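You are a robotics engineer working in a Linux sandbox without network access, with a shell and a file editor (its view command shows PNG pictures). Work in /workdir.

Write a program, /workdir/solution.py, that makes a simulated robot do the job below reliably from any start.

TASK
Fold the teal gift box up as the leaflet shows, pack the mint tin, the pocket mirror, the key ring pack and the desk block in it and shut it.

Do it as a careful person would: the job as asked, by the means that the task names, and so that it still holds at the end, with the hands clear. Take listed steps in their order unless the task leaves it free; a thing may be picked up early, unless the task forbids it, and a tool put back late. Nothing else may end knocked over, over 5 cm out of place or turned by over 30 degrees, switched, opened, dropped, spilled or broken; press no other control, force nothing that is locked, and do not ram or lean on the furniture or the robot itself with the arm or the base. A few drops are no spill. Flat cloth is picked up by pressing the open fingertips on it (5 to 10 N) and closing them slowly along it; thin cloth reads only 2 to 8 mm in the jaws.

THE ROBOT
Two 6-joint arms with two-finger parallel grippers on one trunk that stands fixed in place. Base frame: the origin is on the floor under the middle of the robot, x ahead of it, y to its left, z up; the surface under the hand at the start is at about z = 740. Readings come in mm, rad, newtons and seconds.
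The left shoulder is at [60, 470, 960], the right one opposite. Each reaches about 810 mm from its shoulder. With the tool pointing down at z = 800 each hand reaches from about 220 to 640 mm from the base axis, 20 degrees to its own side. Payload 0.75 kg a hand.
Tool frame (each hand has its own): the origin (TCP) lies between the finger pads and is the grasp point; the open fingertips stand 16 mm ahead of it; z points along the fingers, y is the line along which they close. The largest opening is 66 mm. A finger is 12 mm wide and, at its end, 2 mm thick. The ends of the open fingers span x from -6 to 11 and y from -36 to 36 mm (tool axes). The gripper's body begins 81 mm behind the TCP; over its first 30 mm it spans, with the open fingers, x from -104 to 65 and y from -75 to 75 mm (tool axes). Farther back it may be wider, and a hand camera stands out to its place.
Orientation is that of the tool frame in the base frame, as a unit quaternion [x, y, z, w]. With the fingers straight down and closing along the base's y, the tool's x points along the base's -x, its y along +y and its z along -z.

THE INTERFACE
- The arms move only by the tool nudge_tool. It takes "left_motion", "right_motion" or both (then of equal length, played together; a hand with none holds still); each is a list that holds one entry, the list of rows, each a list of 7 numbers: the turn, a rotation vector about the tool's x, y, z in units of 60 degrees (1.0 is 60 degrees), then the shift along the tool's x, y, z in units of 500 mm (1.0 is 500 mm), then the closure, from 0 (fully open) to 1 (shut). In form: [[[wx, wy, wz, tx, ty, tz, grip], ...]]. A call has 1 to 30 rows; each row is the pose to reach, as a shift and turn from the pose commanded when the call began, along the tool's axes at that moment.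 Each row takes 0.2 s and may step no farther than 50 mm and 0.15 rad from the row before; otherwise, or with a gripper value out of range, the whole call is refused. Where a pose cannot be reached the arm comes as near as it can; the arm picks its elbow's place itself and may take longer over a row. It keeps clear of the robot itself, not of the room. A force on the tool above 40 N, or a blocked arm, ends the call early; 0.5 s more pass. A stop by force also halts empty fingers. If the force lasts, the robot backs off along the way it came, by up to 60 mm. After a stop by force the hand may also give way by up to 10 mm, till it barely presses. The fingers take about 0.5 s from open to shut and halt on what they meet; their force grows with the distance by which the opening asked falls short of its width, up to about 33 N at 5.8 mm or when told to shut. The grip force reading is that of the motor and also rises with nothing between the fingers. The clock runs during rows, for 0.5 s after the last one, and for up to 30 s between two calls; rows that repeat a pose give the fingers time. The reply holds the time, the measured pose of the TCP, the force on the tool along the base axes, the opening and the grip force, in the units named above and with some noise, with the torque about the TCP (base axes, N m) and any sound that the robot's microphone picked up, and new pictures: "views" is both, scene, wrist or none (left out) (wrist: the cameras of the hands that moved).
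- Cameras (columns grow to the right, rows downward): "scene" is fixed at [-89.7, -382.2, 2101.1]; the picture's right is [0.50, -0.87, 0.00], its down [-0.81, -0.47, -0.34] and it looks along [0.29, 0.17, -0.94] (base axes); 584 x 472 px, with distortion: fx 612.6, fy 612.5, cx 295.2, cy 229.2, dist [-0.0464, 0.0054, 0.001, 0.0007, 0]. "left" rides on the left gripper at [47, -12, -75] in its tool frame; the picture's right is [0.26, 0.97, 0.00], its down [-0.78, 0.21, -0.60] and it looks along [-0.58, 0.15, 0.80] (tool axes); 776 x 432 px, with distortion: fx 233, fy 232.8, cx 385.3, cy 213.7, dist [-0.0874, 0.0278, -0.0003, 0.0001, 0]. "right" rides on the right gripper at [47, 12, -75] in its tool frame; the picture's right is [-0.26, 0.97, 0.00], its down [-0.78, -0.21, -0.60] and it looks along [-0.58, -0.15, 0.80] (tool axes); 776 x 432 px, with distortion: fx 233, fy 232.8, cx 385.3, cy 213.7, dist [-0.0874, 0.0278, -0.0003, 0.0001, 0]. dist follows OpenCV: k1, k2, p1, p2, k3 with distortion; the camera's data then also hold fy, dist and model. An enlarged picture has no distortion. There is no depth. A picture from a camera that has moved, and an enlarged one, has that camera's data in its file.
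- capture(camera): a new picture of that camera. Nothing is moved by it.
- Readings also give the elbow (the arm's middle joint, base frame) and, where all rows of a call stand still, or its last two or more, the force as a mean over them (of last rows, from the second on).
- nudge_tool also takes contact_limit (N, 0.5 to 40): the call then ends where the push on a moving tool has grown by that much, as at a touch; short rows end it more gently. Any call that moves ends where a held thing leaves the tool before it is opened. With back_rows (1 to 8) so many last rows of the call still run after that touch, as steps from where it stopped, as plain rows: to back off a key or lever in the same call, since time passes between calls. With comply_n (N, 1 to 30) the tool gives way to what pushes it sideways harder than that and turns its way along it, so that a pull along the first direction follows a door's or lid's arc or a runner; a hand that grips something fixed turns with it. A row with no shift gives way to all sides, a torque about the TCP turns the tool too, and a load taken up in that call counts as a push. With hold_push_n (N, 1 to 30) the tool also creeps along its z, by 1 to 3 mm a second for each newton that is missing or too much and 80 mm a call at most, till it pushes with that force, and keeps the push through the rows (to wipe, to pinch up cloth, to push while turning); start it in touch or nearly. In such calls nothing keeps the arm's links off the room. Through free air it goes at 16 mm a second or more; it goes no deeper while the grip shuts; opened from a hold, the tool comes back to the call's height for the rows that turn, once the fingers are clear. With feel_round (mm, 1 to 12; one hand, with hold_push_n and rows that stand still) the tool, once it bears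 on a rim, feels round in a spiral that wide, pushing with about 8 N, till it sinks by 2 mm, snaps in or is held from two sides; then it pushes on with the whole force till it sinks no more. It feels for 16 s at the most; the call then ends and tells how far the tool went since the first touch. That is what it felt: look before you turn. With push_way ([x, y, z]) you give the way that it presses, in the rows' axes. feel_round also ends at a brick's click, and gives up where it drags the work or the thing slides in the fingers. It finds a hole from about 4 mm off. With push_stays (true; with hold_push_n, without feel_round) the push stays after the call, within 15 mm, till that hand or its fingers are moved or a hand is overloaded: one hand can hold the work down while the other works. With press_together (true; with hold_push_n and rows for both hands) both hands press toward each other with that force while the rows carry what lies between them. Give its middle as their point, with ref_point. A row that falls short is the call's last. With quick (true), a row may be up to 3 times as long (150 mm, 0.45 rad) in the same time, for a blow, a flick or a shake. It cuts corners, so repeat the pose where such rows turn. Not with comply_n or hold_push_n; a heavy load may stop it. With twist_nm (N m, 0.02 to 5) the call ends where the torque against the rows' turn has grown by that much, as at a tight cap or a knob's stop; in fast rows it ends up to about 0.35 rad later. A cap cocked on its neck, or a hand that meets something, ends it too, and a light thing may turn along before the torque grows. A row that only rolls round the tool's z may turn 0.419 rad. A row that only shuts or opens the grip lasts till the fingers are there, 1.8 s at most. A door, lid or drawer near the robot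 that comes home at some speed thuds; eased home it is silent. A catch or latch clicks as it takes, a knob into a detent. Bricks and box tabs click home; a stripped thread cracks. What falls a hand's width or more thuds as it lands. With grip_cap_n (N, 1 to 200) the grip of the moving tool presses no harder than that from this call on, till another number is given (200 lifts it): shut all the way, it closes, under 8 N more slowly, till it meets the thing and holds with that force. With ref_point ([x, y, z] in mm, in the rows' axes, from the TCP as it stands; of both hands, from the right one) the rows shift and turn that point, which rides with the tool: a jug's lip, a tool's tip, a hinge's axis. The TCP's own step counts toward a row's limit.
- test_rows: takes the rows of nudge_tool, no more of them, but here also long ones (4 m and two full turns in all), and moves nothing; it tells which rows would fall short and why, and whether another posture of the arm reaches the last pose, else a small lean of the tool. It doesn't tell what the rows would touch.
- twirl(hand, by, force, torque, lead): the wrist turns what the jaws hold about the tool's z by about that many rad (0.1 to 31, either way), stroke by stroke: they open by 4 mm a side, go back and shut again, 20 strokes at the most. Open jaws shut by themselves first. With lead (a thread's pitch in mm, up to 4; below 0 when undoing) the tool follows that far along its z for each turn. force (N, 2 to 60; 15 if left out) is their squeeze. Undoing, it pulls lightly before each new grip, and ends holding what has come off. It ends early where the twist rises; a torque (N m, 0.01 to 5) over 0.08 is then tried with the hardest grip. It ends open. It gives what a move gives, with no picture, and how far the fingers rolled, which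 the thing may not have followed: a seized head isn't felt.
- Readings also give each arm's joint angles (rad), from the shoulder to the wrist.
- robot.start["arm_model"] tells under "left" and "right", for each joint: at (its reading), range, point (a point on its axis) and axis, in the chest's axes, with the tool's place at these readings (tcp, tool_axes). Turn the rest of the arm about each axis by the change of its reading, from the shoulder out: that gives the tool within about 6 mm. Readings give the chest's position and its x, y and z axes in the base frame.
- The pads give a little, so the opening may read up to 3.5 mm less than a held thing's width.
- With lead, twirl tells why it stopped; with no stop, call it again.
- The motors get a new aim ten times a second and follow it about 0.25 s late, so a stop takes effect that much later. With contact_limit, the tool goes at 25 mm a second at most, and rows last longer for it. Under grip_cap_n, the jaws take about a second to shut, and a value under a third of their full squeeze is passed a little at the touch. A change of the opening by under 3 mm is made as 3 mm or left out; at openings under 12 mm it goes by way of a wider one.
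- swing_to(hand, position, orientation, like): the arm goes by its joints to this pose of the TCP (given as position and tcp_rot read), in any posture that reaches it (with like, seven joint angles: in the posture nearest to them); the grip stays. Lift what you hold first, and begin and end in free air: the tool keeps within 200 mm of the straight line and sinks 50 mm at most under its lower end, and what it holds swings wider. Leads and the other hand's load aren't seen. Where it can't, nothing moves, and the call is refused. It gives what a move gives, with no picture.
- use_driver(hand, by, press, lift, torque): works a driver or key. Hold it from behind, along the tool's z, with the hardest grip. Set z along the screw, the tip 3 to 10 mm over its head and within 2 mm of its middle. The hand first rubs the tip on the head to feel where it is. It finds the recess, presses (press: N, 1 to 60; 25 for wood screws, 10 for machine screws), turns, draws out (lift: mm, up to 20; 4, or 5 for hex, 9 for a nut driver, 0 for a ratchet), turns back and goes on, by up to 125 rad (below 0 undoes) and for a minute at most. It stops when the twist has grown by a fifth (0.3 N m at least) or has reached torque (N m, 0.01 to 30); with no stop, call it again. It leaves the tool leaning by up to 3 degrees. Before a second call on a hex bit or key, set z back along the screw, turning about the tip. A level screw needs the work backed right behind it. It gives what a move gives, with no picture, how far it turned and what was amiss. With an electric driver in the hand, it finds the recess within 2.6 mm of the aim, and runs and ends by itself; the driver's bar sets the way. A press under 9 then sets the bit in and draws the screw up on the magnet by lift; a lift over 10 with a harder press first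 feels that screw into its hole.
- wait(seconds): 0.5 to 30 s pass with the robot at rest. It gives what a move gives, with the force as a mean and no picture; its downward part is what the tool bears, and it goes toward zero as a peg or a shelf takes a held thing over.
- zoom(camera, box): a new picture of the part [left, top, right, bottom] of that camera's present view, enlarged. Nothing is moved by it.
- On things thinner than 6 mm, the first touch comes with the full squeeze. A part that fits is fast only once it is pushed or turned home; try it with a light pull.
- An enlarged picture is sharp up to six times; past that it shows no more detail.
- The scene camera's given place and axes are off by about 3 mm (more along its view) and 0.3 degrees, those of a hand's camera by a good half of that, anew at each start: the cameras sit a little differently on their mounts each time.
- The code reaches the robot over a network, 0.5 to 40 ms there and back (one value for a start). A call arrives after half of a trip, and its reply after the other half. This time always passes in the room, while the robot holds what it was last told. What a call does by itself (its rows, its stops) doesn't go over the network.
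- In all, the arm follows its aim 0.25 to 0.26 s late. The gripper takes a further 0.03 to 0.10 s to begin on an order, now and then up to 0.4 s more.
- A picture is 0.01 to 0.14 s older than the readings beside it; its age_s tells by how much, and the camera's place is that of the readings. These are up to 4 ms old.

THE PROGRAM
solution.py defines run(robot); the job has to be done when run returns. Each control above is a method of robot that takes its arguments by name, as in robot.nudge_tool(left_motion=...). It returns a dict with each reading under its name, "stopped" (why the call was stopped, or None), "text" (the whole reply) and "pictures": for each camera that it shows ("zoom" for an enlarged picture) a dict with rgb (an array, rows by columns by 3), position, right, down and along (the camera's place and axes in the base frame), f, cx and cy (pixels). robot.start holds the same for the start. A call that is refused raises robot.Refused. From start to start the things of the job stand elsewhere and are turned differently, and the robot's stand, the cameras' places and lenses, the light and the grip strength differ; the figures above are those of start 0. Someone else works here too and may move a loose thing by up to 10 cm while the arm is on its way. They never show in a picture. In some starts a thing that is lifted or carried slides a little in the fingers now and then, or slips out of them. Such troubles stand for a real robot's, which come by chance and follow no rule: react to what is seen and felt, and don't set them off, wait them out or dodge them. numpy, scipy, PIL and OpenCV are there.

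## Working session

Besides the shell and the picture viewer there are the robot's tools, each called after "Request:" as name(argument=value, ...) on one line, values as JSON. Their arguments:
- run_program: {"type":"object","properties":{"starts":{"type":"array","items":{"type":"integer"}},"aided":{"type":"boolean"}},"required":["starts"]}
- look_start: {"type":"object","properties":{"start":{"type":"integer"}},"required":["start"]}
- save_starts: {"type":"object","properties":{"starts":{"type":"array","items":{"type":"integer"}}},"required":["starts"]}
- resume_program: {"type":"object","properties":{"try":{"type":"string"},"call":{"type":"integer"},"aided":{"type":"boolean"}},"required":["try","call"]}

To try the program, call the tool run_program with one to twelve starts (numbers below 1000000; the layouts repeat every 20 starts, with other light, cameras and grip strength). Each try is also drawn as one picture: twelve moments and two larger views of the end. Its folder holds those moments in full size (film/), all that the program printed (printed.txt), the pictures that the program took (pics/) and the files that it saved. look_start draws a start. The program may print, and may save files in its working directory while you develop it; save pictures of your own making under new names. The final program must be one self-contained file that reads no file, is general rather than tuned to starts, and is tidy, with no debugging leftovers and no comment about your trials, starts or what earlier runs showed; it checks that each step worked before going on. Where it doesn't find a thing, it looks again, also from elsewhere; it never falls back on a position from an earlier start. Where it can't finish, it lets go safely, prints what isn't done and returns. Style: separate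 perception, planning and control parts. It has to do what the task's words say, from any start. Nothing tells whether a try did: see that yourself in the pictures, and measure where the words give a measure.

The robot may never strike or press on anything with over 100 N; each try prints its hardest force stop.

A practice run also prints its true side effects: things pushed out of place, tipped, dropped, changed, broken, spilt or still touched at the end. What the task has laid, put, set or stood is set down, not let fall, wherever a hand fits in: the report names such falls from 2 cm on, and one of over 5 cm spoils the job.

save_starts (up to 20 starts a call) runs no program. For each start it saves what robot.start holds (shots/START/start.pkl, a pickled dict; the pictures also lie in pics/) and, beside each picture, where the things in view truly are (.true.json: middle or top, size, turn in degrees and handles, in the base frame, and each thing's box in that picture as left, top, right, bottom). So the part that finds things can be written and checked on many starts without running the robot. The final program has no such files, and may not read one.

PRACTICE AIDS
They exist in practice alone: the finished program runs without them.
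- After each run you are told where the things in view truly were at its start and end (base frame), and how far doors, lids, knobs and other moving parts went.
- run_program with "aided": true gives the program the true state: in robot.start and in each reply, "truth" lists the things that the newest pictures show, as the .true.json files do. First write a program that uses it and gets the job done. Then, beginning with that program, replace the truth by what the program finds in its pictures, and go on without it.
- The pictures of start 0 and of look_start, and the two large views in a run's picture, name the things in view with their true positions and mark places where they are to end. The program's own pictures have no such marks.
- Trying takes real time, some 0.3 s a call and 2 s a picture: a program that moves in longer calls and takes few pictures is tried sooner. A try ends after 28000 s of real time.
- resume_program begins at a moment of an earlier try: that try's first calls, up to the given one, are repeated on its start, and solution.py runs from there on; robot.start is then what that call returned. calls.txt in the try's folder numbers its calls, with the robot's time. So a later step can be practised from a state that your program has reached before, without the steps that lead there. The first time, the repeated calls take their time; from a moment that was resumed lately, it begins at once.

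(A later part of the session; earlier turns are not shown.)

```bash
cd /workdir && sed -n 330,576p src/40_planning.py; cat dev/harness.py
```

```text
    def entry(self, distance):
        """The outer fingertip just outside the wall, drawn back along the tool."""
        start = (66, 1) if self.rest < 20 else (52 * cos(self.rest - 15), 52 * sin(self.rest - 15))
        return self.step((start[0] + distance * sin(self.LEAN), start[1] + distance * cos(self.LEAN)),
                         self.LEAN, MAX_OPENING)

    def scoop(self):
        if self.rest >= 20:
            return [self.under(self.rest, rows=3)]
        return [self.step((68, 1), self.LEAN, MAX_OPENING, (0, -4), rows=2),
                self.step((50, 1), self.LEAN, MAX_OPENING, (-3, -2), rows=4),
                self.step((45, 6), self.LEAN, MAX_OPENING, (-3, 2), rows=3)]

    def raise_wall(self):
        angles = (20, 35, 50, 65, 77, 86)
        return [self.under(angle, rows=4) for angle in angles if angle > self.rest]

    def lower_wall(self):
        self.rest = springback(86)
        return [self.under(angle, rows=2) for angle in (75, 60, 45)] + [self.entry(0), self.entry(70)]

    def bend_in(self):
        """The inner finger rises over the inner wall's edge and lays that wall level,
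        while the outer one slides down the front wall."""
        return [self.step((3, 42), 50, MAX_OPENING, (-4, 0), rows=4), self.step((3, 33), 48, 60, (-5, -2), rows=4),
                self.step((3, 20), 43, 57, (-6, -5), rows=5), self.step((2, 20), 42, 57, (-9, 0), rows=2)]

    def roll_over(self):
        """Close on both walls equally far from their ridge, so that neither fingertip has to slide."""
        steps, outer = [], np.array([1.5, 20])
        for spread in (80, 68, 56, 44, 32, 20):
            top = np.interp(spread, [20, 90], [30, 12])
            hinge = np.array([-6.4 * sin(top), 51.6 + 6.4 * cos(top)])
            span = outer - hinge + [37 * sin(spread) + 1.4 * cos(spread), 37 * cos(spread) - 1.4 * sin(spread)]
            steps.append(self.step(outer, -heading(span), norm(span), (-9, 0), rows=4))
        return steps

    def squeeze(self, height, press=0.0):
        return [self.step((1.5, height), 0, 9.4, (0, -press), 0, rows=4)] * 2

    def leave(self, height):
        """Open so wide that the walls are free even if they spring apart."""
        return [self.step((1.5, height), 0, 9.4, opening=0, rows=4),
                self.step((36, 24), 0, MAX_OPENING, rows=5), self.overhead()]

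    def overhead(self):
        return self.step((36, 110), 0, MAX_OPENING)

    def backstop(self, distance=0.0, away=0.0, force=0.0):
        """The closed fingers stand before the finished wall, so that the box cannot slide."""
        outer = 4 + away + distance * sin(self.LEAN), 40 + distance * cos(self.LEAN)
        return self.step(outer, self.LEAN, 0, (-force, 0))

    def tucking(self, place, force=0.0):
        return self.step(place, 28, 0, (-force, 0), rows=3)

    def tuck(self, depth):
        """The side of the closed fingers pushes the edge of the lid's flap in over the wall.

        On a level path the flap bears the lid up against the other hand, which keeps the box from sliding.
        """
        return [self.tucking((26, 46)), self.tucking((26, 68)), self.tucking((4, 66), 1),
                self.tucking((-depth, 63), 3), self.tucking((-depth, 63), 3)]

    def guide_down(self, depth):
        return [self.tucking((2 - depth, 62), 3), self.tucking((-9.5, 62), 2)]

    def back_to_wall(self):
        return [self.tucking((14, 68)), self.tucking((14, 42)), self.backstop()]


class LidLift:
    """Steps that take the lid by its flap and crease it and the back wall a little."""

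    def __init__(self, box, sign):
        self.box = box
        self.flap = Carry(box, 'lid flap', box.frame, sign)
        self.held = inv(box.panel_frames()['lid flap']) @ self.flap.grasp

    def at(self, total):
        frames = self.box.panel_frames(**{'back wall': 0.44 * total, 'lid': 0.56 * total})
        return Step(frames['lid flap'] @ self.held, rows=2)

    def up(self):
        return [self.at(total) for total in (3, 8, 15, 22, 30, 37, 44, 50, 56)
                if total > self.box.lid_angle]

    def down(self):
        steps = [self.at(total) for total in (48, 40, 32, 25)]
        return steps + [Step(steps[-1].tool, 40, rows=3), Step(self.flap.over(steps[-1].tool))]


class LidSweep:
    """Steps that push the lid up and over with one fingertip behind it.

    Each row of the course gives the lid's angle to the table, the back wall's
    share of it, the tip's distance from the lid's crease, the lean and the force.
    """

    def __init__(self, box, sign, course):
        self.box, self.sign, self.course = box, sign, np.transpose(course)
        self.back, self.first = box.direction(Y), box.lid_angle

    def at(self, total, off=0.0, force=None, rows=1):
        wall, along, lean, push = (np.interp(total, self.course[0], column) for column in self.course[1:])
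        panel = PANELS['lid']
        frame = self.box.panel_frames(**{'back wall': wall, 'lid': total - wall})['lid']
        edge = apply(frame, panel.crease + panel.width * Y - CARD / 2 * UP)
        slope = max(total, 111 - lean) if along > panel.width / 2 else total
        normal = cos(slope) * UP - sin(slope) * self.back
        down = -cos(slope) * self.back - sin(slope) * UP
        point = edge + (panel.width - along) * down - (off + 2) * normal
        point[2] = max(point[2], TABLE + 5)
        return fingertip(point, tool_axes(self.sign * self.back, self.back, lean), 0,
                         (push if force is None else force) * normal, rows=rows)

    def enter(self):
        return [self.at(self.first, 22, 0), self.at(self.first, 8, 0, rows=2)]

    def sweep(self, start, end, off=0.0, stride=4.0):
        count = max(math.ceil(abs(end - start) / stride), 1)
        return [self.at(total, off) for total in np.linspace(start, end, count + 1)[1:]]


def raising_sweep(box, sign):
    return LidSweep(box, sign, [(box.lid_angle, box.angles['back wall'], 160, 45, 0),
                                (40, 18, 160, 45, 0.4), (98, 54, 160, 33, 1.4)])


def shutting_sweep(box, sign):
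    """The wings clear the ears only if the back wall leads, so the tip starts close to it."""
    wall, lid = box.angles['back wall'], box.angles['lid']
    course = [(153, 91, 46, 34, 6), (163, 91, 115, 26, 3), (180, 91, 115, 20, 3)]
    if box.lid_angle < 145:
        upright = np.clip(98 + lid, box.lid_angle + 2, 149)
        course = [(box.lid_angle, wall, 28, 52, 1), (upright, 90, 34, 46, 5)] + course
    return LidSweep(box, sign, course)


class BackWallPush:
    """Steps that slide the closed fingers in under the raised lid and push the back wall up.

    The gripper's body lifts the lid out of the way until the fingertip meets the wall.
    """
    LEAN, RADIUS = 50.0, 41.0

    def __init__(self, box, sign):
        self.origin, self.back = box.crease('back wall')
        self.rotation = tool_axes(sign * self.back, self.back, self.LEAN)

    def step(self, out, up, push=(0, 0, 0), rows=1):
        return fingertip(self.origin + out * self.back + up * UP, self.rotation, 0, push, rows=rows)

    def under(self, angle, force, rows):
        normal = cos(angle) * UP - sin(angle) * self.back
        return self.step(self.RADIUS * cos(angle) + 3 * sin(angle), self.RADIUS * sin(angle) - 3 * cos(angle),
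                         force * normal, rows)

    def entry(self, height):
        return self.step(225, height)

    def push(self):
        return [self.entry(15), self.step(120, 14, rows=5), self.step(60, 12, -2 * self.back, rows=6)] + [
            self.under(angle, 0.06 * angle, 3) for angle in (20, 35, 50, 65, 78, 90)]

    def ease_off(self):
        return [self.under(angle, 0, 2) for angle in (75, 55, 35)]


def away_from_lid(box, tool):
    """A pose straight behind the given one that is clear of the lid."""
    crease, back = box.crease('back wall')
    return shifted(tool, 8 * UP + max(235 - (tool[:3, 3] - crease) @ back, 0) * back)


class Transfer:
    """Steps that take an item across its narrow way and set it down in its slot in the box.

    The hand leans toward the box's front for the reach, with its camera on the low side.
    """
    HOVER = 78.0

    def __init__(self, box, name, sight, spin, lean):
        self.item, self.lean = ITEMS[name], lean
        self.source = pose([sight.x, sight.y, ITEM_BOTTOM], turn(UP, sight.yaw + spin))
        self.slot = pose(box.point(*self.item.slot), box.frame[:3, :3] @ turn(UP, 180))

    def step(self, frame, height=0.0, opening=None, rows=1, short=0.0):
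        across, along = frame[:3, 0], frame[:3, 1]
        point = frame[:3, 3] + (short - 7 * sin(self.lean)) * along + (3 + 7 * sin(self.lean) + height) * UP
        return fingertip(point, tool_axes(across, along, self.lean), opening, rows=rows)

    def hover(self):
        return self.step(self.source, self.HOVER, MAX_OPENING)

    def descend(self):
        return [self.step(self.source, 26, rows=2), self.step(self.source, 26)]

    def take(self):
        return [self.step(self.source, rows=4), self.step(self.source), self.step(self.source, 0, 0),
                self.step(self.source, rows=6)]

    def lift(self):
        return [self.step(self.source, 68, rows=5)]

    def before_slot(self):
        """Over the front of the box, where the hand is well clear of the lid."""
        return self.step(self.slot, 72, rows=3, short=self.item.slot[1] + 47)

    def lower(self):
        return [self.step(self.slot, 50, rows=2), self.step(self.slot, 24, rows=2), self.step(self.slot, 24)]

    def set_down(self):
        return [self.step(self.slot, 5, rows=2), self.step(self.slot, -1, rows=3)]

    def leave(self):
        opening = min(self.item.width + 9, MAX_OPENING)
        return [self.step(self.slot, 0, opening), self.step(self.slot, rows=3),
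                self.step(self.slot, 40, rows=3), self.before_slot()]


def calibration_poses(side, box):
    """Poses from which a hand's camera sees the flat blank in different ways."""
    sign = 1 if side == 'right' else -1
    middle = min(box.frame[1, 3], -60) if side == 'right' else max(box.frame[1, 3] + 110, -20)
    places = [(330, 0, 150, 0, 0, 0), (300, 120, 130, 0, 0, 60), (400, 40, 120, 30, 90, 90),
              (320, 110, 220, 15, 180, 20), (390, -10, 100, 25, 60, 10), (300, 0, 110, 25, 90, 50)]
    if side == 'right':
        places += [(340, 250, 100, 0, 0, 80), (400, 270, 100, 0, 0, 0)]
    return [pose([x, middle - sign * aside, TABLE + height],
                 tool_axes(turn(UP, sign * yaw) @ Y, turn(UP, sign * toward) @ -X, lean))
            for x, aside, height, lean, toward, yaw in places]


def survey_poses(wide):
    """Poses from which the left camera looks over the table's left half."""
    places = [(330, 150, 0), (440, 160, 0), (400, 210, -70)]
    if wide:
        places += [(470, 280, 0), (360, 290, 0), (340, 20, 0), (450, 60, 0)]
    return [pose([x, y, TABLE + 190], tool_axes(turn(UP, yaw) @ Y)) for x, y, yaw in places]


def overlooking_pose(box):
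    """The pose from which the left camera sees into the box over its front wall."""
    front = box.direction(-Y)
    return fingertip(box.point(0, -55, 165), tool_axes(np.cross(front, UP), front, 14)).tool

# ---------------------------------------------------------------- dev harness
import glob, os, pickle, time, traceback
cv2.setNumThreads(1)
np.set_printoptions(precision=1, suppress=True, linewidth=170)
_LOG = open('out.txt', 'w')
def log(*a): print(*a, file=_LOG, flush=True)
def V(v, p=1): return '[' + ' '.join('%.*f' % (p, x) for x in np.ravel(v)) + ']'
class Proxy:
    def __init__(s, robot): s.r = robot; s.start = robot.start; s.n = 0; s.t = robot.start['time_s']; s.truth = {}; s.Refused = getattr(robot, 'Refused', KeyError)
    def __getattr__(s, name):
        def call(**k):
            r = getattr(s.r, name)(**k); s.n += 1; s.t = r.get('time_s', s.t)
            if r.get('pictures'): s.truth.update({tname(t): t for t in r.get('truth') or []})
            t = [l[:130] for l in r.get('text', '').splitlines() if not l.startswith(('left_', 'right_', 'time_s', 'chest')) and len(l) > 3 and 'joints allow' not in l and 'stops so far' not in l and 'picture' not in l and '.png' not in l]
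            if t and not r.get('pictures'): log('  TEXT', s.n, t)
            return r
        return call
def tname(t): return t['name'].replace('teal gift box', '').strip()
def short(n): return ''.join(w[0] for w in n.split())
def anc(n):
    p = PANELS[n].parent
    return [] if p in (None, 'base') else [p] + anc(p)
def truth_box(box, T):
    box = Box(box.frame, box.angles)
    for n in FOLDS:
        if n in T: box.angles[n] = T[n]['now']
    if '' in T: box.frame = table_pose(*T['']['centre'][:2], T['']['yaw'])
    if 'lid' in T and 'back wall' not in T:
        d = apply(inv(box.frame), T['lid']['pivot']) - PANELS['back wall'].crease
        a = math.degrees(math.asin(np.clip(d[2] / 51.7, -1, 1))); box.angles['back wall'] = a if a < 55 else math.degrees(math.acos(np.clip(d[1] / 51.7, -1, 1)))
    x0 = np.r_[box.frame[:2, 3], heading(box.frame[:3, 0])]
    def res(x):
        b = Box(table_pose(*x), box.angles); F = b.panel_frames(); r = list((x - x0) * .001)
        if '' in T: r += list(x[:2] - T['']['centre'][:2]) + [wrap(x[2] - T['']['yaw'])]
        for n in ('left side', 'right side', 'front wall', 'back wall'):
            if n in T:
                p = PANELS[n]; ax = b.direction(np.cross(p.outward, UP)); d = np.array(T[n]['pivot']) - apply(b.frame, p.crease)
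                r += list((d - ax * (d @ ax) * n.endswith('side'))[:2])
        return r
    box.frame = table_pose(*least_squares(res, x0, loss='soft_l1').x)
    return box
def xyz(F): return np.r_[F[:2, 3], heading(F[:3, 0]) % 360]
def pack_view(v):
    p = dict(v.picture); p['rgb'] = cv2.imencode('.jpg', p['rgb'], [1, 97])[1]
    return p, v.eye, tuple(v.slack[[0, 3]])
_track = track
def track(box, views, searches):
    fit = _track(box, views, searches)
    if len(views) > 1: track.last = (box, views, searches, fit)
    return fit
_look = Job.look
def dev_look(self, side, *searches):
    R = self.rig.robot; R.truth = {}
    try: return _look(self, side, *searches)
    finally:
        box, views, searches, fit = track.last; tb = truth_box(self.box, R.truth); A = self.box.angles
        pickle.dump(dict(prior=(box.frame, box.angles), views=[pack_view(v) for v in views], searches=searches, truth=(tb.frame, tb.angles), seen=[n for n in R.truth if n in PANELS], side=side), open('look_%04d.pkl' % R.n, 'wb'))
        unk = [n for o in searches for n in o[0]]; d = xyz(self.box.frame) - xyz(tb.frame)
        txt = ' '.join('%s=%.0f%s' % (short(n), A[n], '(%.0f!)' % tb.angles[n] if abs(A[n] - tb.angles[n]) > 2.5 else '') for n in FOLDS if n in unk and abs(A[n]) + abs(tb.angles[n]) > 1 or abs(A[n] - tb.angles[n]) > 4)
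        log('t%.0f c%d %s' % (R.t, R.n, side[0]), V(xyz(self.box.frame), 0), 'e' + V(d), 'z%.1f' % (fit.eyes[0] - views[0].eye)[2, 3], fit.matches, txt)
Job.look = dev_look
_guard = Job.guard
@contextlib.contextmanager
def dev_guard(self, *sides):
    with _guard(self, *sides):
        try: yield
        except Stopped as e:
            log('  STOP c%d' % self.rig.robot.n, [f.name for f in traceback.extract_tb(e.__traceback__)][1:4], str(e)[:60]); raise
Job.guard = dev_guard
_send = Rig.send
_TR = open('trace.txt', 'w')
def dev_send(self, rows, **k):
    n0 = self.robot.n
    try: _send(self, rows, **k)
    finally:
        st = [f.name for f in traceback.extract_stack()[:-1] if f.name not in ('move', '<module>', 'run', 'dev_look', 'dev_move', 'w')][-2:]
        print('c%d' % self.robot.n, '/'.join(st), *['%s e%s F%s w%.1f s%.0f' % (s[0], V((h.tool - h.aimed_tool)[:3, 3]), V(h.force, 0), h.width, h.squeeze) for s, h in self.hands.items() if s in rows], file=_TR, flush=True)
Rig.send = dev_send
_hv = Job.hand_view
def dev_hand_view(self, side):
    v = _hv(self, side); R = self.rig.robot
    if traceback.extract_stack()[-2].name != 'look' or traceback.extract_stack()[-4].name == 'pack':
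        pickle.dump(dict(view=pack_view(v), truth={n: R.truth[n] for n in R.truth if n in ITEMS}, box=self.box.frame, by=traceback.extract_stack()[-2].name), open('item_%04d.pkl' % R.n, 'wb'))
    return v
Job.hand_view = dev_hand_view
def sight_text(n, s):
    t = _R.truth.get(n); sp = ITEMS[n].spin
    return '%s %.2f ' % (n[:4], s.score) + (V([s.x - t['centre'][0], s.y - t['centre'][1], (s.yaw - t['yaw'] + sp / 2) % sp - sp / 2], 0) if t else V(s[1:], 0))
_fi, _fn = find_items, find_item_near
def find_items(*a):
    F = _fi(*a); log('  c%d survey' % _R.n, *[sight_text(n, s) for n, s in F.items()]); return F
def find_item_near(view, name, *a, **k):
    s = _fn(view, name, *a, **k); log('  c%d near' % _R.n, sight_text(name, s)); return s
_ip = Job.is_packed
def dev_is_packed(self, name, view):
    x = _ip(self, name, view); s = item_candidates([view], name, self.box.point(*ITEMS[name].slot), 14, 1.0)[0]; t = _R.truth.get(name)
    print('   packed?', name[:4], '%.2f' % s.score, V(apply(inv(self.box.frame), [s.x, s.y, 0])[:2], 0), 'true', V(apply(inv(truth_box(self.box, _R.truth).frame), t['centre']), 0) if t else '', file=_LOG, end='\n' if name == list(ITEMS)[-1] else '')
    return x
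Job.is_packed = dev_is_packed
_cal = calibrate
def calibrate(chains, S, c):
    arms, sc = _cal(chains, S, c); pickle.dump((S, c, {k: vars(v) for k, v in chains.items()}) if 0 else ([tuple(s) for s in S], c, {k: vars(v) for k, v in chains.items()}), open('cal.pkl', 'wb'))
    E = np.array([(chains[s.side].forward(s.joints + arms[s.side][0]) @ s.mount @ arms[s.side][1] - sc @ s.eye)[:3, 3] for s in S])
    calibrate.text = 'cal n=%d ' % len(S) + ' '.join(k[0] + V(np.degrees(a[0])) + V(a[1][:3, 3]) for k, a in arms.items()) + ' scene' + V(apply(sc, c) - c) + ' res' + V(E.std(0))
    return arms, sc
def ckpt(job, name):
    R = job.rig.robot
    d = {k: v for k, v in vars(job).items() if k not in ('rig', 'hands', 'box', 'scene', 'sights')}
    H = {s: ({k: v for k, v in vars(h).items() if k != 'chain'}, vars(h.chain)) for s, h in job.hands.items()}
    pickle.dump(dict(job=d, hands=H, box=vars(job.box), t=R.t, n=R.n, scene=job.scene.picture, new=1), open(f'ck_{name}.pkl', 'wb')); log('CKPT', name, 'call', R.n, 't %.0f' % R.t, 'wall %.0f cpu %.0f' % (time.time() - T0, time.process_time()))
def load(job, d, R):
    job.settled = LOCKED if d['box']['angles']['front wall'] > 82 else {}; vars(job).update(d['job']); job.rig = Rig.__new__(Rig); job.rig.robot = R; job.rig.clicks = 0; job.rig.hands = job.hands = {}
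    for s, (v, c) in d['hands'].items():
        h = job.hands[s] = Hand.__new__(Hand); vars(h).update(v); h.chain = Chain.__new__(Chain); vars(h.chain).update(c)
    job.box = Box(None); vars(job.box).update(d['box']); job.box.angles.update(job.settled); R.n = d['n']; job.scene = View(d['scene'], camera_pose(d['scene'])); job.sights = {}
def begin(robot):
    global _R
    R = _R = Proxy(robot)
    if robot.start['time_s'] == 0: return Job(R), None
    for f in ([DRY] if 'DRY' in globals() else sorted(glob.glob('/workdir/runs/*/ck_*.pkl'))[::-1]):
        d = pickle.load(open(f, 'rb'))
        if 'new' in d and ('DRY' in globals() or abs(d['t'] - R.t) < 2.5 and all(np.allclose(d['hands'][s][0]['reading'][:3, 3], robot.start[s + '_position'], atol=.6) for s in ('left', 'right'))):
            job = Job.__new__(Job); load(job, d, R); log('resumed', f); return job, os.path.basename(f)[3:-4]
    raise RuntimeError('no checkpoint')
def stages(job): return [f for _, f in job.steps()]
def run(robot):
    global T0
    T0 = time.time(); job, done = begin(robot); S = stages(job); names = [f.__name__ for f in S]
    try:
        for f in S[names.index(done) + 1 if done in names else 0:]:
            f()
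            if f.__name__ == 'find_blank': log(getattr(calibrate, 'text', ''))
            ckpt(job, f.__name__)
        log('DONE')
    except Exception as e:
        log('FAILED', e if isinstance(e, GiveUp) else traceback.format_exc()[-700:])
        if 'DRY' in globals(): raise
    log('end wall %.0f' % (time.time() - T0))
```

Request:
resume_program(try="068_start11", call=704, aided=true)

```text
start 11: the program ran to its end; ended at 1499 s after 41 calls; force stops 0; side effects: none; picture: runs/069_start11/film.png
truly, at the start (base frame, mm): teal gift box middle [404.0, -222.0, 741.0], turned 163.0 degrees; mint tin middle [385.0, 153.0, 752.0], turned -77.0 degrees; teal gift box inside top [403.0, -223.0, 743.0], turned 163.0 degrees; pocket mirror middle [502.0, 93.0, 752.0], turned -60.0 degrees; key ring pack middle [485.0, 173.0, 752.0], turned -83.0 degrees; desk block middle [399.0, 74.0, 752.0], turned -84.0 degrees; order tray middle [443.0, 123.0, 744.0], turned -80.0 degrees; teal gift box right side middle [288.0, -185.0, 741.0], turned to 0.0 degrees (shut 90.0, open 0.0); teal gift box front wall middle [442.0, -101.0, 741.0], turned to -0.0 degrees (shut 90.0, open 0.0); teal gift box right front ear middle [326.0, -64.0, 741.0], turned to -0.0 degrees (shut 90.0, open 0.0); teal gift box wall top middle [451.0, -74.0, 741.0], turned to -0.0 degrees (shut 90.0, open 0.0); teal gift box back wall middle [366.0, -343.0, 741.0], turned to -0.0 degrees (shut 90.0, open 0.0); teal gift box inner wall middle [459.0, -47.0, 741.0], turned to 0.0 degrees (shut 90.0, open 0.0); teal gift box left side middle [520.0, -258.0, 741.0], turned to 0.0 degrees (shut 90.0, open 0.0); teal gift box right back ear middle [250.0, -306.0,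 741.0], turned to 0.0 degrees (shut 90.0, open 0.0); teal gift box left front ear middle [558.0, -137.0, 741.0], turned to -0.0 degrees (shut 90.0, open 0.0)
truly, at the end (base frame, mm): teal gift box inside top [329.0, -128.0, 743.0], turned -170.0 degrees; teal gift box right back ear middle [278.0, -231.0, 767.0], turned to 98.5 degrees (shut 90.0, open 0.0); teal gift box back wall middle [347.0, -227.0, 767.0], turned to 88.7 degrees (shut 90.0, open 0.0); teal gift box lid middle [330.0, -133.0, 788.0], turned to 93.3 degrees (shut 90.0, open 0.0); teal gift box right lid wing middle [240.0, -146.0, 768.0], turned to 92.9 degrees (shut 90.0, open 0.0); teal gift box right side middle [234.0, -143.0, 767.0], turned to 89.8 degrees (shut 90.0, open 0.0); teal gift box left lid wing middle [418.0, -114.0, 768.0], turned to 95.7 degrees (shut 90.0, open 0.0); teal gift box left side middle [424.0, -110.0, 767.0], turned to 89.8 degrees (shut 90.0, open 0.0); white printed t-shirt middle [536.0, 415.0, 764.0], its own corners (two of the hem, then the upper outer ends) [[529.0, 445.0, 741.0], [517.0, 423.0, 741.0], [560.0, 366.0, 741.0], [456.0, 431.0, 747.0]], the middle of its top edge [597.0, 416.0, 750.0], 23% lying open; order tray middle [442.0, 128.0, 744.0], turned -79.0 degrees; teal gift box wall top middle [312.0, -29.0, 791.0], turned to 92.0 degrees (shut 90.0, open 0.0); teal gift box lid flap middle [314.0, -37.0, 764.0], turned to 86.7 degrees (shut 90.0, open 0.0); teal gift box inner wall middle [313.0, -33.0, 767.0], turned to 87.2 degrees (shut 90.0, open 0.0); teal gift box front wall middle [312.0, -26.0, 767.0], turned to 89.4 degrees (shut 90.0, open 0.0)
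truly, parts that move: teal gift box right side turns from 90 (shut) to 0 (open) degrees: 0 at the start, 0 to 148.3 on the way, 89.8 at the end; teal gift box front wall turns from 90 (shut) to 0 (open) degrees: -0 at the start, -0.1 to 91 on the way, 89.4 at the end; teal gift box right front ear turns from 90 (shut) to 0 (open) degrees: -0 at the start, -34.7 to 138.5 on the way, 89.6 at the end; teal gift box wall top turns from 90 (shut) to 0 (open) degrees: -0 at the start, -0.2 to 94.9 on the way, 92 at the end; teal gift box back wall turns from 90 (shut) to 0 (open) degrees: -0 at the start, -1 to 90.9 on the way, 88.7 at the end; teal gift box inner wall turns from 90 (shut) to 0 (open) degrees: 0 at the start, 0 to 123.5 on the way, 87.2 at the end; teal gift box left side turns from 90 (shut) to 0 (open) degrees: 0 at the start, 0 to 151.8 on the way, 89.8 at the end; teal gift box right back ear turns from 90 (shut) to 0 (open) degrees: 0 at the start, -34.7 to 172 on the way, 98.5 at the end
```

```bash
cd /workdir && cut -c1-170 runs/069_start11/out.txt; ls runs/069_start11; sed -n 1,400p runs/069_start11/trace.txt | cut -c1-150
```

```text
resumed /workdir/runs/068_start11/ck_pack.pkl
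t1425 c707 l [331 -127 190] e[3.1 -2.6 -0.1] z0.7 [157, 326] wt=88(92!) iw=92(87!) bw=37 l=9
   c710 sweep bw=36 l=7 lf=70 [328 -124 741 190] l e[-1 1 4] F3 r e[-0 -3 -4] F-0
   c713 sweep bw=36 l=7 lf=70 [328 -127 741 190] l e[-1 -1 -1] F2 r e[-0 -3 -4] F-0
   c716 sweep bw=54 l=8 [328 -127 741 190] l e[-2 -2 -1] F3 r e[0 0 -1] F-3
   c719 sweep bw=91 l=43 [329 -129 741 190] l e[-0 -3 1] F0 r e[1 -2 -2] F-3
   c721 sweep bw=91 l=64 lf=70 [329 -129 741 190] l e[-0 -3 0] F-0 r e[1 -2 -5] F2
   c723 sweep bw=91 l=73 lf=70 [329 -127 741 190] l e[-0 -1 -2] F2 r e[-1 -2 -4] F1
   c725 sweep bw=91 l=72 lf=104 [329 -127 741 190] l e[-2 1 -5] F-1 r e[-1 -2 -4] F4
   c727 sweep bw=91 l=81 lf=101 [330 -126 741 190] l e[-2 -0 -5] F-3 r e[0 -1 -2] F4
   c729 sweep bw=91 l=81 lf=96 [330 -126 741 190] l e[1 -0 -3] F1 r e[1 -0 -3] F2
   c731 sweep bw=90 l=87 lf=93 [330 -126 741 190] l e[2 -0 -3] F2 r e[0 -1 -3] F3
   c733 sweep bw=89 l=93 lf=87 [330 -126 741 190] l e[1 -0 -3] F1 r e[-1 -3 -7] F12
   c736 sweep bw=88 l=93 lf=87 [329 -126 741 190] l e[1 2 -6] F0 r e[-1 -0 -1] F-3
   c739 sweep bw=88 l=93 lf=87 [329 -126 741 190] l e[1 0 -0] F-2 r e[1 -0 -0] F0
t1492 c743 l [333 -129 190] e[3.6 -2.8 0.3] z1.2 [118, 232] iw=92(87!) bw=90(88!) l=91(93!) lf=71(87!)
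CKPT shut call 745 t 1499 wall 209 cpu 10
DONE
end wall 209
calls.txt
ck_shut.pkl
film
film.png
look_0707.pkl
look_0743.pkl
out.txt
pics
printed.txt
solution.py
trace.txt
c705 overlook/travel l e[4.8 3.5 1.6] F[1 -0 -2] w66.0 s0
c708 sweep_shut/travel l e[0.7 1.7 1.0] F[0 -1 0] w0.1 s0
c709 shut/sweep_shut l e[-1.3 0.7 3.6] F[-1 2 3] w0.1 s0
c711 sweep_shut/trim l e[-0.4 -0.7 0.2] F[-2 2 3] w0.1 s0
c712 shut/sweep_shut l e[-1.0 -1.4 -0.9] F[-2 2 2] w0.0 s0
c714 sweep_shut/travel r e[3.0 -1.4 -0.1] F[0 0 -3] w0.0 s18
c715 shut/sweep_shut r e[0.5 0.3 -1.1] F[2 -1 -3] w0.0 s17
c718 shut/sweep_shut l e[-0.2 -3.5 0.5] F[-2 3 0] w0.0 s0 r e[0.7 -2.0 -1.5] F[0 -4 -3] w0.0 s18
c720 shut/sweep_shut l e[-0.3 -3.5 0.2] F[1 1 -0] w0.0 s0 r e[0.6 -2.4 -4.9] F[-1 -5 2] w0.0 s18
c722 shut/sweep_shut l e[-0.1 -0.8 -1.7] F[0 -0 2] w0.1 s0 r e[-0.9 -1.9 -3.8] F[-3 -3 1] w0.0 s18
c724 shut/sweep_shut l e[-2.2 0.8 -4.7] F[-3 7 -1] w0.0 s0
c726 shut/sweep_shut l e[-1.5 -0.2 -5.2] F[2 -4 -3] w0.0 s0 r e[0.5 -0.7 -2.3] F[-3 -5 4] w0.0 s17
c728 shut/sweep_shut l e[1.5 -0.3 -2.7] F[0 -0 1] w0.0 s0
c730 shut/sweep_shut r e[0.5 -0.6 -3.1] F[-2 -4 3] w0.0 s17
c732 shut/sweep_shut r e[-0.5 -2.7 -7.1] F[4 2 12] w0.0 s18
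c735 shut/sweep_shut r e[-0.8 -0.2 -0.7] F[1 0 -3] w0.0 s18
c737 __exit__/behind_lid r e[0.2 0.0 -0.3] F[-3 0 0] w0.0 s18
c738 shut/sweep_shut l e[0.8 0.0 -0.1] F[2 -3 -2] w0.1 s0
c741 overlook/travel l e[-0.8 0.1 -1.6] F[-4 8 -1] w66.0 s0
c744 park/travel l e[1.2 -2.5 2.2] F[3 -2 2] w66.0 s0
c745 park/travel r e[-3.9 1.4 -0.2] F[2 1 -0] w0.0 s18
```

View /workdir/runs/069_start11/film.png

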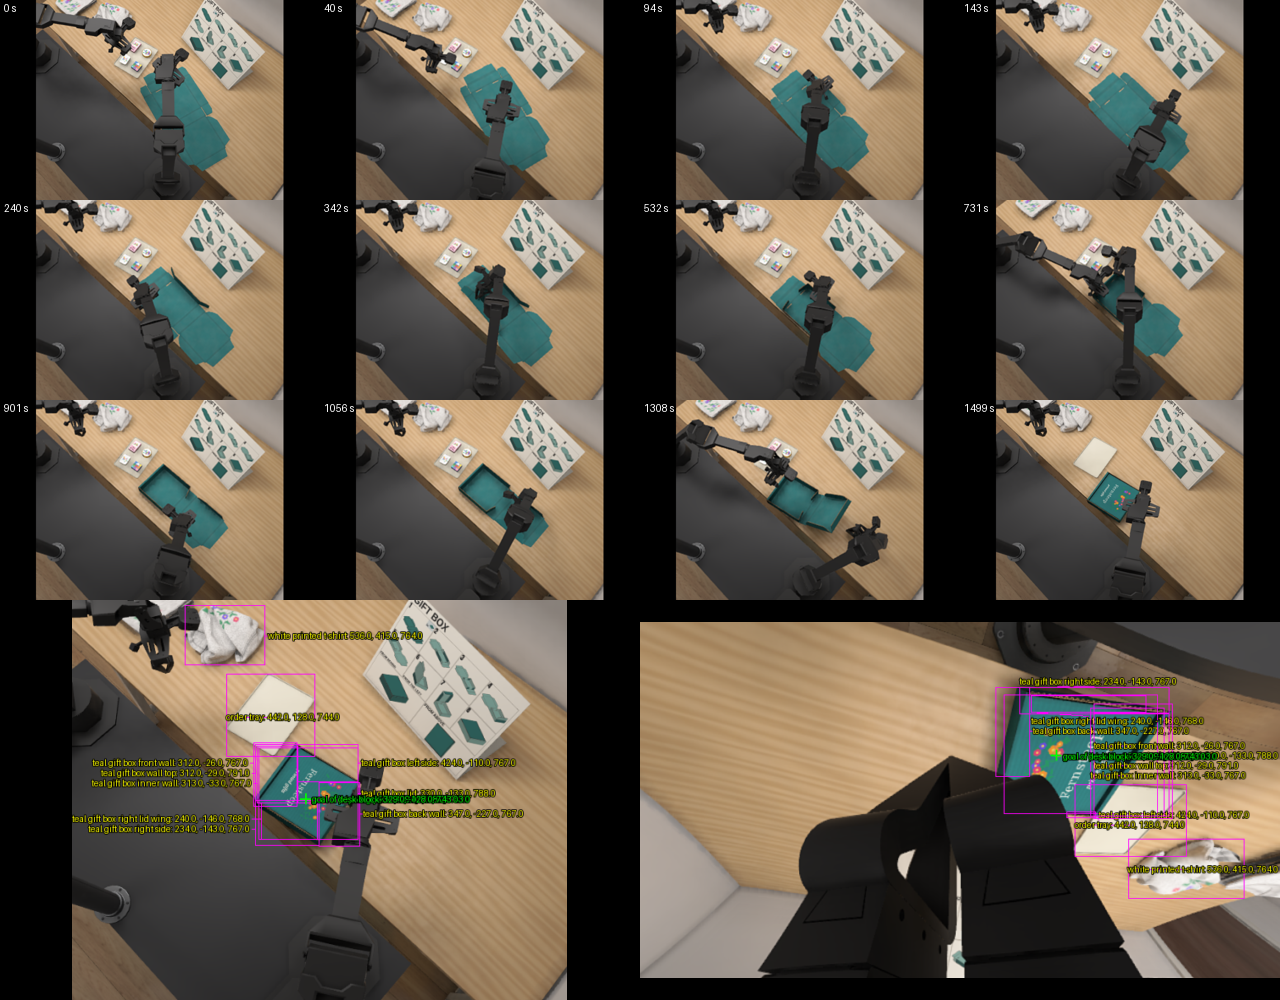

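Request:
run_program(starts=[24,26,27,29,30,32,33,37,40,41,43,56], aided=true)

```text
start 24: the program ran to its end; ended at 1546 s after 800 calls; force stops 0; side effects: none; picture: runs/070_start24/film.png
truly, at the start (base frame, mm): teal gift box middle [328.0, -100.0, 741.0], turned 165.0 degrees; mint tin middle [298.0, 260.0, 752.0], turned -87.0 degrees; teal gift box inside top [328.0, -102.0, 743.0], turned 165.0 degrees; pocket mirror middle [402.0, 180.0, 752.0], turned -70.0 degrees; key ring pack middle [400.0, 262.0, 752.0], turned -93.0 degrees; desk block middle [298.0, 180.0, 752.0], turned -94.0 degrees; order tray middle [350.0, 220.0, 744.0], turned -90.0 degrees; teal gift box right side middle [211.0, -69.0, 741.0], turned to 0.0 degrees (shut 90.0, open 0.0); teal gift box front wall middle [361.0, 22.0, 741.0], turned to -0.0 degrees (shut 90.0, open 0.0); teal gift box right front ear middle [243.0, 54.0, 741.0], turned to -0.0 degrees (shut 90.0, open 0.0); teal gift box wall top middle [368.0, 50.0, 741.0], turned to -0.0 degrees (shut 90.0, open 0.0); teal gift box back wall middle [296.0, -223.0, 741.0], turned to -0.0 degrees (shut 90.0, open 0.0); teal gift box inner wall middle [375.0, 77.0, 741.0], turned to 0.0 degrees (shut 90.0, open 0.0); teal gift box right back ear middle [179.0, -191.0, 741.0], turned to 0.0 degrees (shut 90.0, open 0.0); teal gift box left side middle [446.0, -131.0, 741.0], turned to 0.0 degrees (shut 90.0, open 0.0); teal gift box left front ear middle [478.0, -8.0, 741.0], turned to -0.0 degrees (shut 90.0, open 0.0)
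truly, at the end (base frame, mm): teal gift box middle [338.0, -122.0, 741.0], turned -169.0 degrees; teal gift box inside top [338.0, -124.0, 743.0], turned -169.0 degrees; teal gift box right back ear middle [287.0, -226.0, 767.0], turned to 100.7 degrees (shut 90.0, open 0.0); teal gift box back wall middle [357.0, -222.0, 767.0], turned to 89.0 degrees (shut 90.0, open 0.0); order tray middle [353.0, 220.0, 744.0], turned -90.0 degrees; teal gift box lid middle [339.0, -128.0, 788.0], turned to 93.0 degrees (shut 90.0, open 0.0); teal gift box right lid wing middle [249.0, -142.0, 768.0], turned to 93.0 degrees (shut 90.0, open 0.0); teal gift box right side middle [243.0, -140.0, 767.0], turned to 89.9 degrees (shut 90.0, open 0.0); white printed t-shirt middle [436.0, 515.0, 764.0], its own corners (two of the hem, then the upper outer ends) [[429.0, 545.0, 741.0], [417.0, 523.0, 741.0], [460.0, 466.0, 741.0], [356.0, 531.0, 747.0]], the middle of its top edge [497.0, 516.0, 750.0], 23% lying open; teal gift box left lid wing middle [428.0, -108.0, 768.0], turned to 90.5 degrees (shut 90.0, open 0.0); teal gift box left side middle [433.0, -104.0, 767.0], turned to 89.8 degrees (shut 90.0, open 0.0); teal gift box wall top middle [319.0, -25.0, 792.0], turned to 89.2 degrees (shut 90.0, open 0.0); teal gift box lid flap middle [321.0, -33.0, 764.0], turned to 87.0 degrees (shut 90.0, open 0.0); teal gift box inner wall middle [320.0, -29.0, 767.0], turned to 90.0 degrees (shut 90.0, open 0.0); teal gift box front wall middle [319.0, -22.0, 767.0], turned to 89.4 degrees (shut 90.0, open 0.0); gift box leaflet middle [673.0, -112.0, 873.0], turned -79.0 degrees
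truly, parts that move: teal gift box right side turns from 90 (shut) to 0 (open) degrees: 0 at the start, 0 to 153.9 on the way, 89.9 at the end; teal gift box front wall turns from 90 (shut) to 0 (open) degrees: -0 at the start, -0.1 to 90.5 on the way, 89.4 at the end; teal gift box right front ear turns from 90 (shut) to 0 (open) degrees: -0 at the start, -58.8 to 148.2 on the way, 89.6 at the end; teal gift box wall top turns from 90 (shut) to 0 (open) degrees: -0 at the start, -0.1 to 91.9 on the way, 89.2 at the end; teal gift box back wall turns from 90 (shut) to 0 (open) degrees: -0 at the start, -0.9 to 90.9 on the way, 89 at the end; teal gift box inner wall turns from 90 (shut) to 0 (open) degrees: 0 at the start, 0 to 120.6 on the way, 90 at the end; teal gift box right back ear turns from 90 (shut) to 0 (open) degrees: 0 at the start, -58.8 to 172 on the way, 100.7 at the end; teal gift box left side turns from 90 (shut) to 0 (open) degrees: 0 at the start, 0 to 145.7 on the way, 89.8 at the end

start 26: the program ran to its end; ended at 1552 s after 772 calls; force stops 2, the hardest at 42 N; side effects: none; picture: runs/070_start26/film.png
truly, at the start (base frame, mm): teal gift box middle [385.0, -257.0, 741.0], turned 156.0 degrees; mint tin middle [374.0, 165.0, 752.0], turned -60.0 degrees; teal gift box inside top [385.0, -259.0, 743.0], turned 156.0 degrees; pocket mirror middle [503.0, 141.0, 752.0], turned -43.0 degrees; key ring pack middle [464.0, 213.0, 752.0], turned -66.0 degrees; desk block middle [410.0, 94.0, 752.0], turned -67.0 degrees; teal gift box right front ear middle [325.0, -92.0, 741.0], turned to -0.0 degrees (shut 90.0, open 0.0); order tray middle [438.0, 153.0, 744.0], turned -63.0 degrees; teal gift box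 right side middle [274.0, -209.0, 741.0], turned to 0.0 degrees (shut 90.0, open 0.0); teal gift box front wall middle [436.0, -141.0, 741.0], turned to -0.0 degrees (shut 90.0, open 0.0); teal gift box wall top middle [448.0, -115.0, 741.0], turned to -0.0 degrees (shut 90.0, open 0.0); teal gift box inner wall middle [459.0, -90.0, 741.0], turned to 0.0 degrees (shut 90.0, open 0.0); teal gift box right back ear middle [223.0, -324.0, 741.0], turned to 0.0 degrees (shut 90.0, open 0.0); teal gift box back wall middle [334.0, -374.0, 741.0], turned to -0.0 degrees (shut 90.0, open 0.0); teal gift box left front ear middle [548.0, -189.0, 741.0], turned to -0.0 degrees (shut 90.0, open 0.0); teal gift box left side middle [497.0, -306.0, 741.0], turned to 0.0 degrees (shut 90.0, open 0.0)
truly, at the end (base frame, mm): teal gift box middle [326.0, -123.0, 741.0], turned -171.0 degrees; teal gift box inside top [327.0, -125.0, 743.0], turned -171.0 degrees; teal gift box back wall middle [342.0, -224.0, 767.0], turned to 88.8 degrees (shut 90.0, open 0.0); teal gift box lid middle [327.0, -129.0, 788.0], turned to 93.1 degrees (shut 90.0, open 0.0); white printed t-shirt middle [486.0, 415.0, 764.0], its own corners (two of the hem, then the upper outer ends) [[479.0, 445.0, 741.0], [467.0, 423.0, 741.0], [510.0, 366.0, 741.0], [406.0, 431.0, 747.0]], the middle of its top edge [547.0, 416.0, 750.0], 23% lying open; teal gift box right lid wing middle [238.0, -140.0, 768.0], turned to 96.5 degrees (shut 90.0, open 0.0); teal gift box right side middle [231.0, -138.0, 767.0], turned to 89.8 degrees (shut 90.0, open 0.0); order tray middle [438.0, 152.0, 744.0], turned -64.0 degrees; teal gift box left lid wing middle [416.0, -113.0, 768.0], turned to 95.9 degrees (shut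 90.0, open 0.0); teal gift box left side middle [422.0, -109.0, 767.0], turned to 89.8 degrees (shut 90.0, open 0.0); teal gift box wall top middle [311.0, -26.0, 791.0], turned to 92.4 degrees (shut 90.0, open 0.0); teal gift box right front ear middle [245.0, -36.0, 767.0], turned to 89.6 degrees (shut 90.0, open 0.0); teal gift box lid flap middle [313.0, -34.0, 764.0], turned to 86.8 degrees (shut 90.0, open 0.0); teal gift box inner wall middle [312.0, -30.0, 767.0], turned to 86.7 degrees (shut 90.0, open 0.0); teal gift box front wall middle [311.0, -23.0, 767.0], turned to 89.4 degrees (shut 90.0, open 0.0); gift box leaflet middle [713.0, -259.0, 873.0], turned -89.0 degrees
truly, parts that move: teal gift box right front ear turns from 90 (shut) to 0 (open) degrees: -0 at the start, -33.7 to 147.6 on the way, 89.6 at the end; teal gift box right side turns from 90 (shut) to 0 (open) degrees: 0 at the start, 0 to 148.1 on the way, 89.8 at the end; teal gift box front wall turns from 90 (shut) to 0 (open) degrees: -0 at the start, -0.1 to 90.5 on the way, 89.4 at the end; teal gift box wall top turns from 90 (shut) to 0 (open) degrees: -0 at the start, -0.2 to 95 on the way, 92.4 at the end; teal gift box inner wall turns from 90 (shut) to 0 (open) degrees: 0 at the start, 0 to 120.6 on the way, 86.7 at the end; teal gift box right back ear turns from 90 (shut) to 0 (open) degrees: 0 at the start, -33.6 to 172 on the way, 99.7 at the end; teal gift box back wall turns from 90 (shut) to 0 (open) degrees: -0 at the start, -0.7 to 90.9 on the way, 88.8 at the end; teal gift box left front ear turns from 90 (shut) to 0 (open) degrees: -0 at the start, -32.7 to 134.6 on the way, 89.6 at the end

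start 27: the program ran to its end; ended at 1506 s after 753 calls; force stops 0; side effects: none; picture: runs/070_start27/film.png
truly, at the start (base frame, mm): teal gift box middle [307.0, -256.0, 741.0], turned 175.0 degrees; mint tin middle [449.0, 175.0, 752.0], turned 139.0 degrees; teal gift box inside top [307.0, -258.0, 743.0], turned 175.0 degrees; pocket mirror middle [319.0, 156.0, 752.0], turned 156.0 degrees; key ring pack middle [380.0, 100.0, 752.0], turned 133.0 degrees; desk block middle [391.0, 231.0, 752.0], turned 132.0 degrees; teal gift box front wall middle [319.0, -130.0, 741.0], turned to -0.0 degrees (shut 90.0, open 0.0); teal gift box left front ear middle [440.0, -140.0, 741.0], turned to -0.0 degrees (shut 90.0, open 0.0); teal gift box left side middle [428.0, -267.0, 741.0], turned to 0.0 degrees (shut 90.0, open 0.0); teal gift box wall top middle [321.0, -102.0, 741.0], turned to -0.0 degrees (shut 90.0, open 0.0); teal gift box inner wall middle [324.0, -74.0, 741.0], turned to 0.0 degrees (shut 90.0, open 0.0); order tray middle [384.0, 165.0, 744.0], turned 136.0 degrees; teal gift box right front ear middle [198.0, -118.0, 741.0], turned to -0.0 degrees (shut 90.0, open 0.0); teal gift box right side middle [186.0, -245.0, 741.0], turned to 0.0 degrees (shut 90.0, open 0.0); teal gift box left back ear middle [417.0, -393.0, 741.0], turned to 0.0 degrees (shut 90.0, open 0.0); teal gift box back wall middle [296.0, -382.0, 741.0], turned to -0.0 degrees (shut 90.0, open 0.0)
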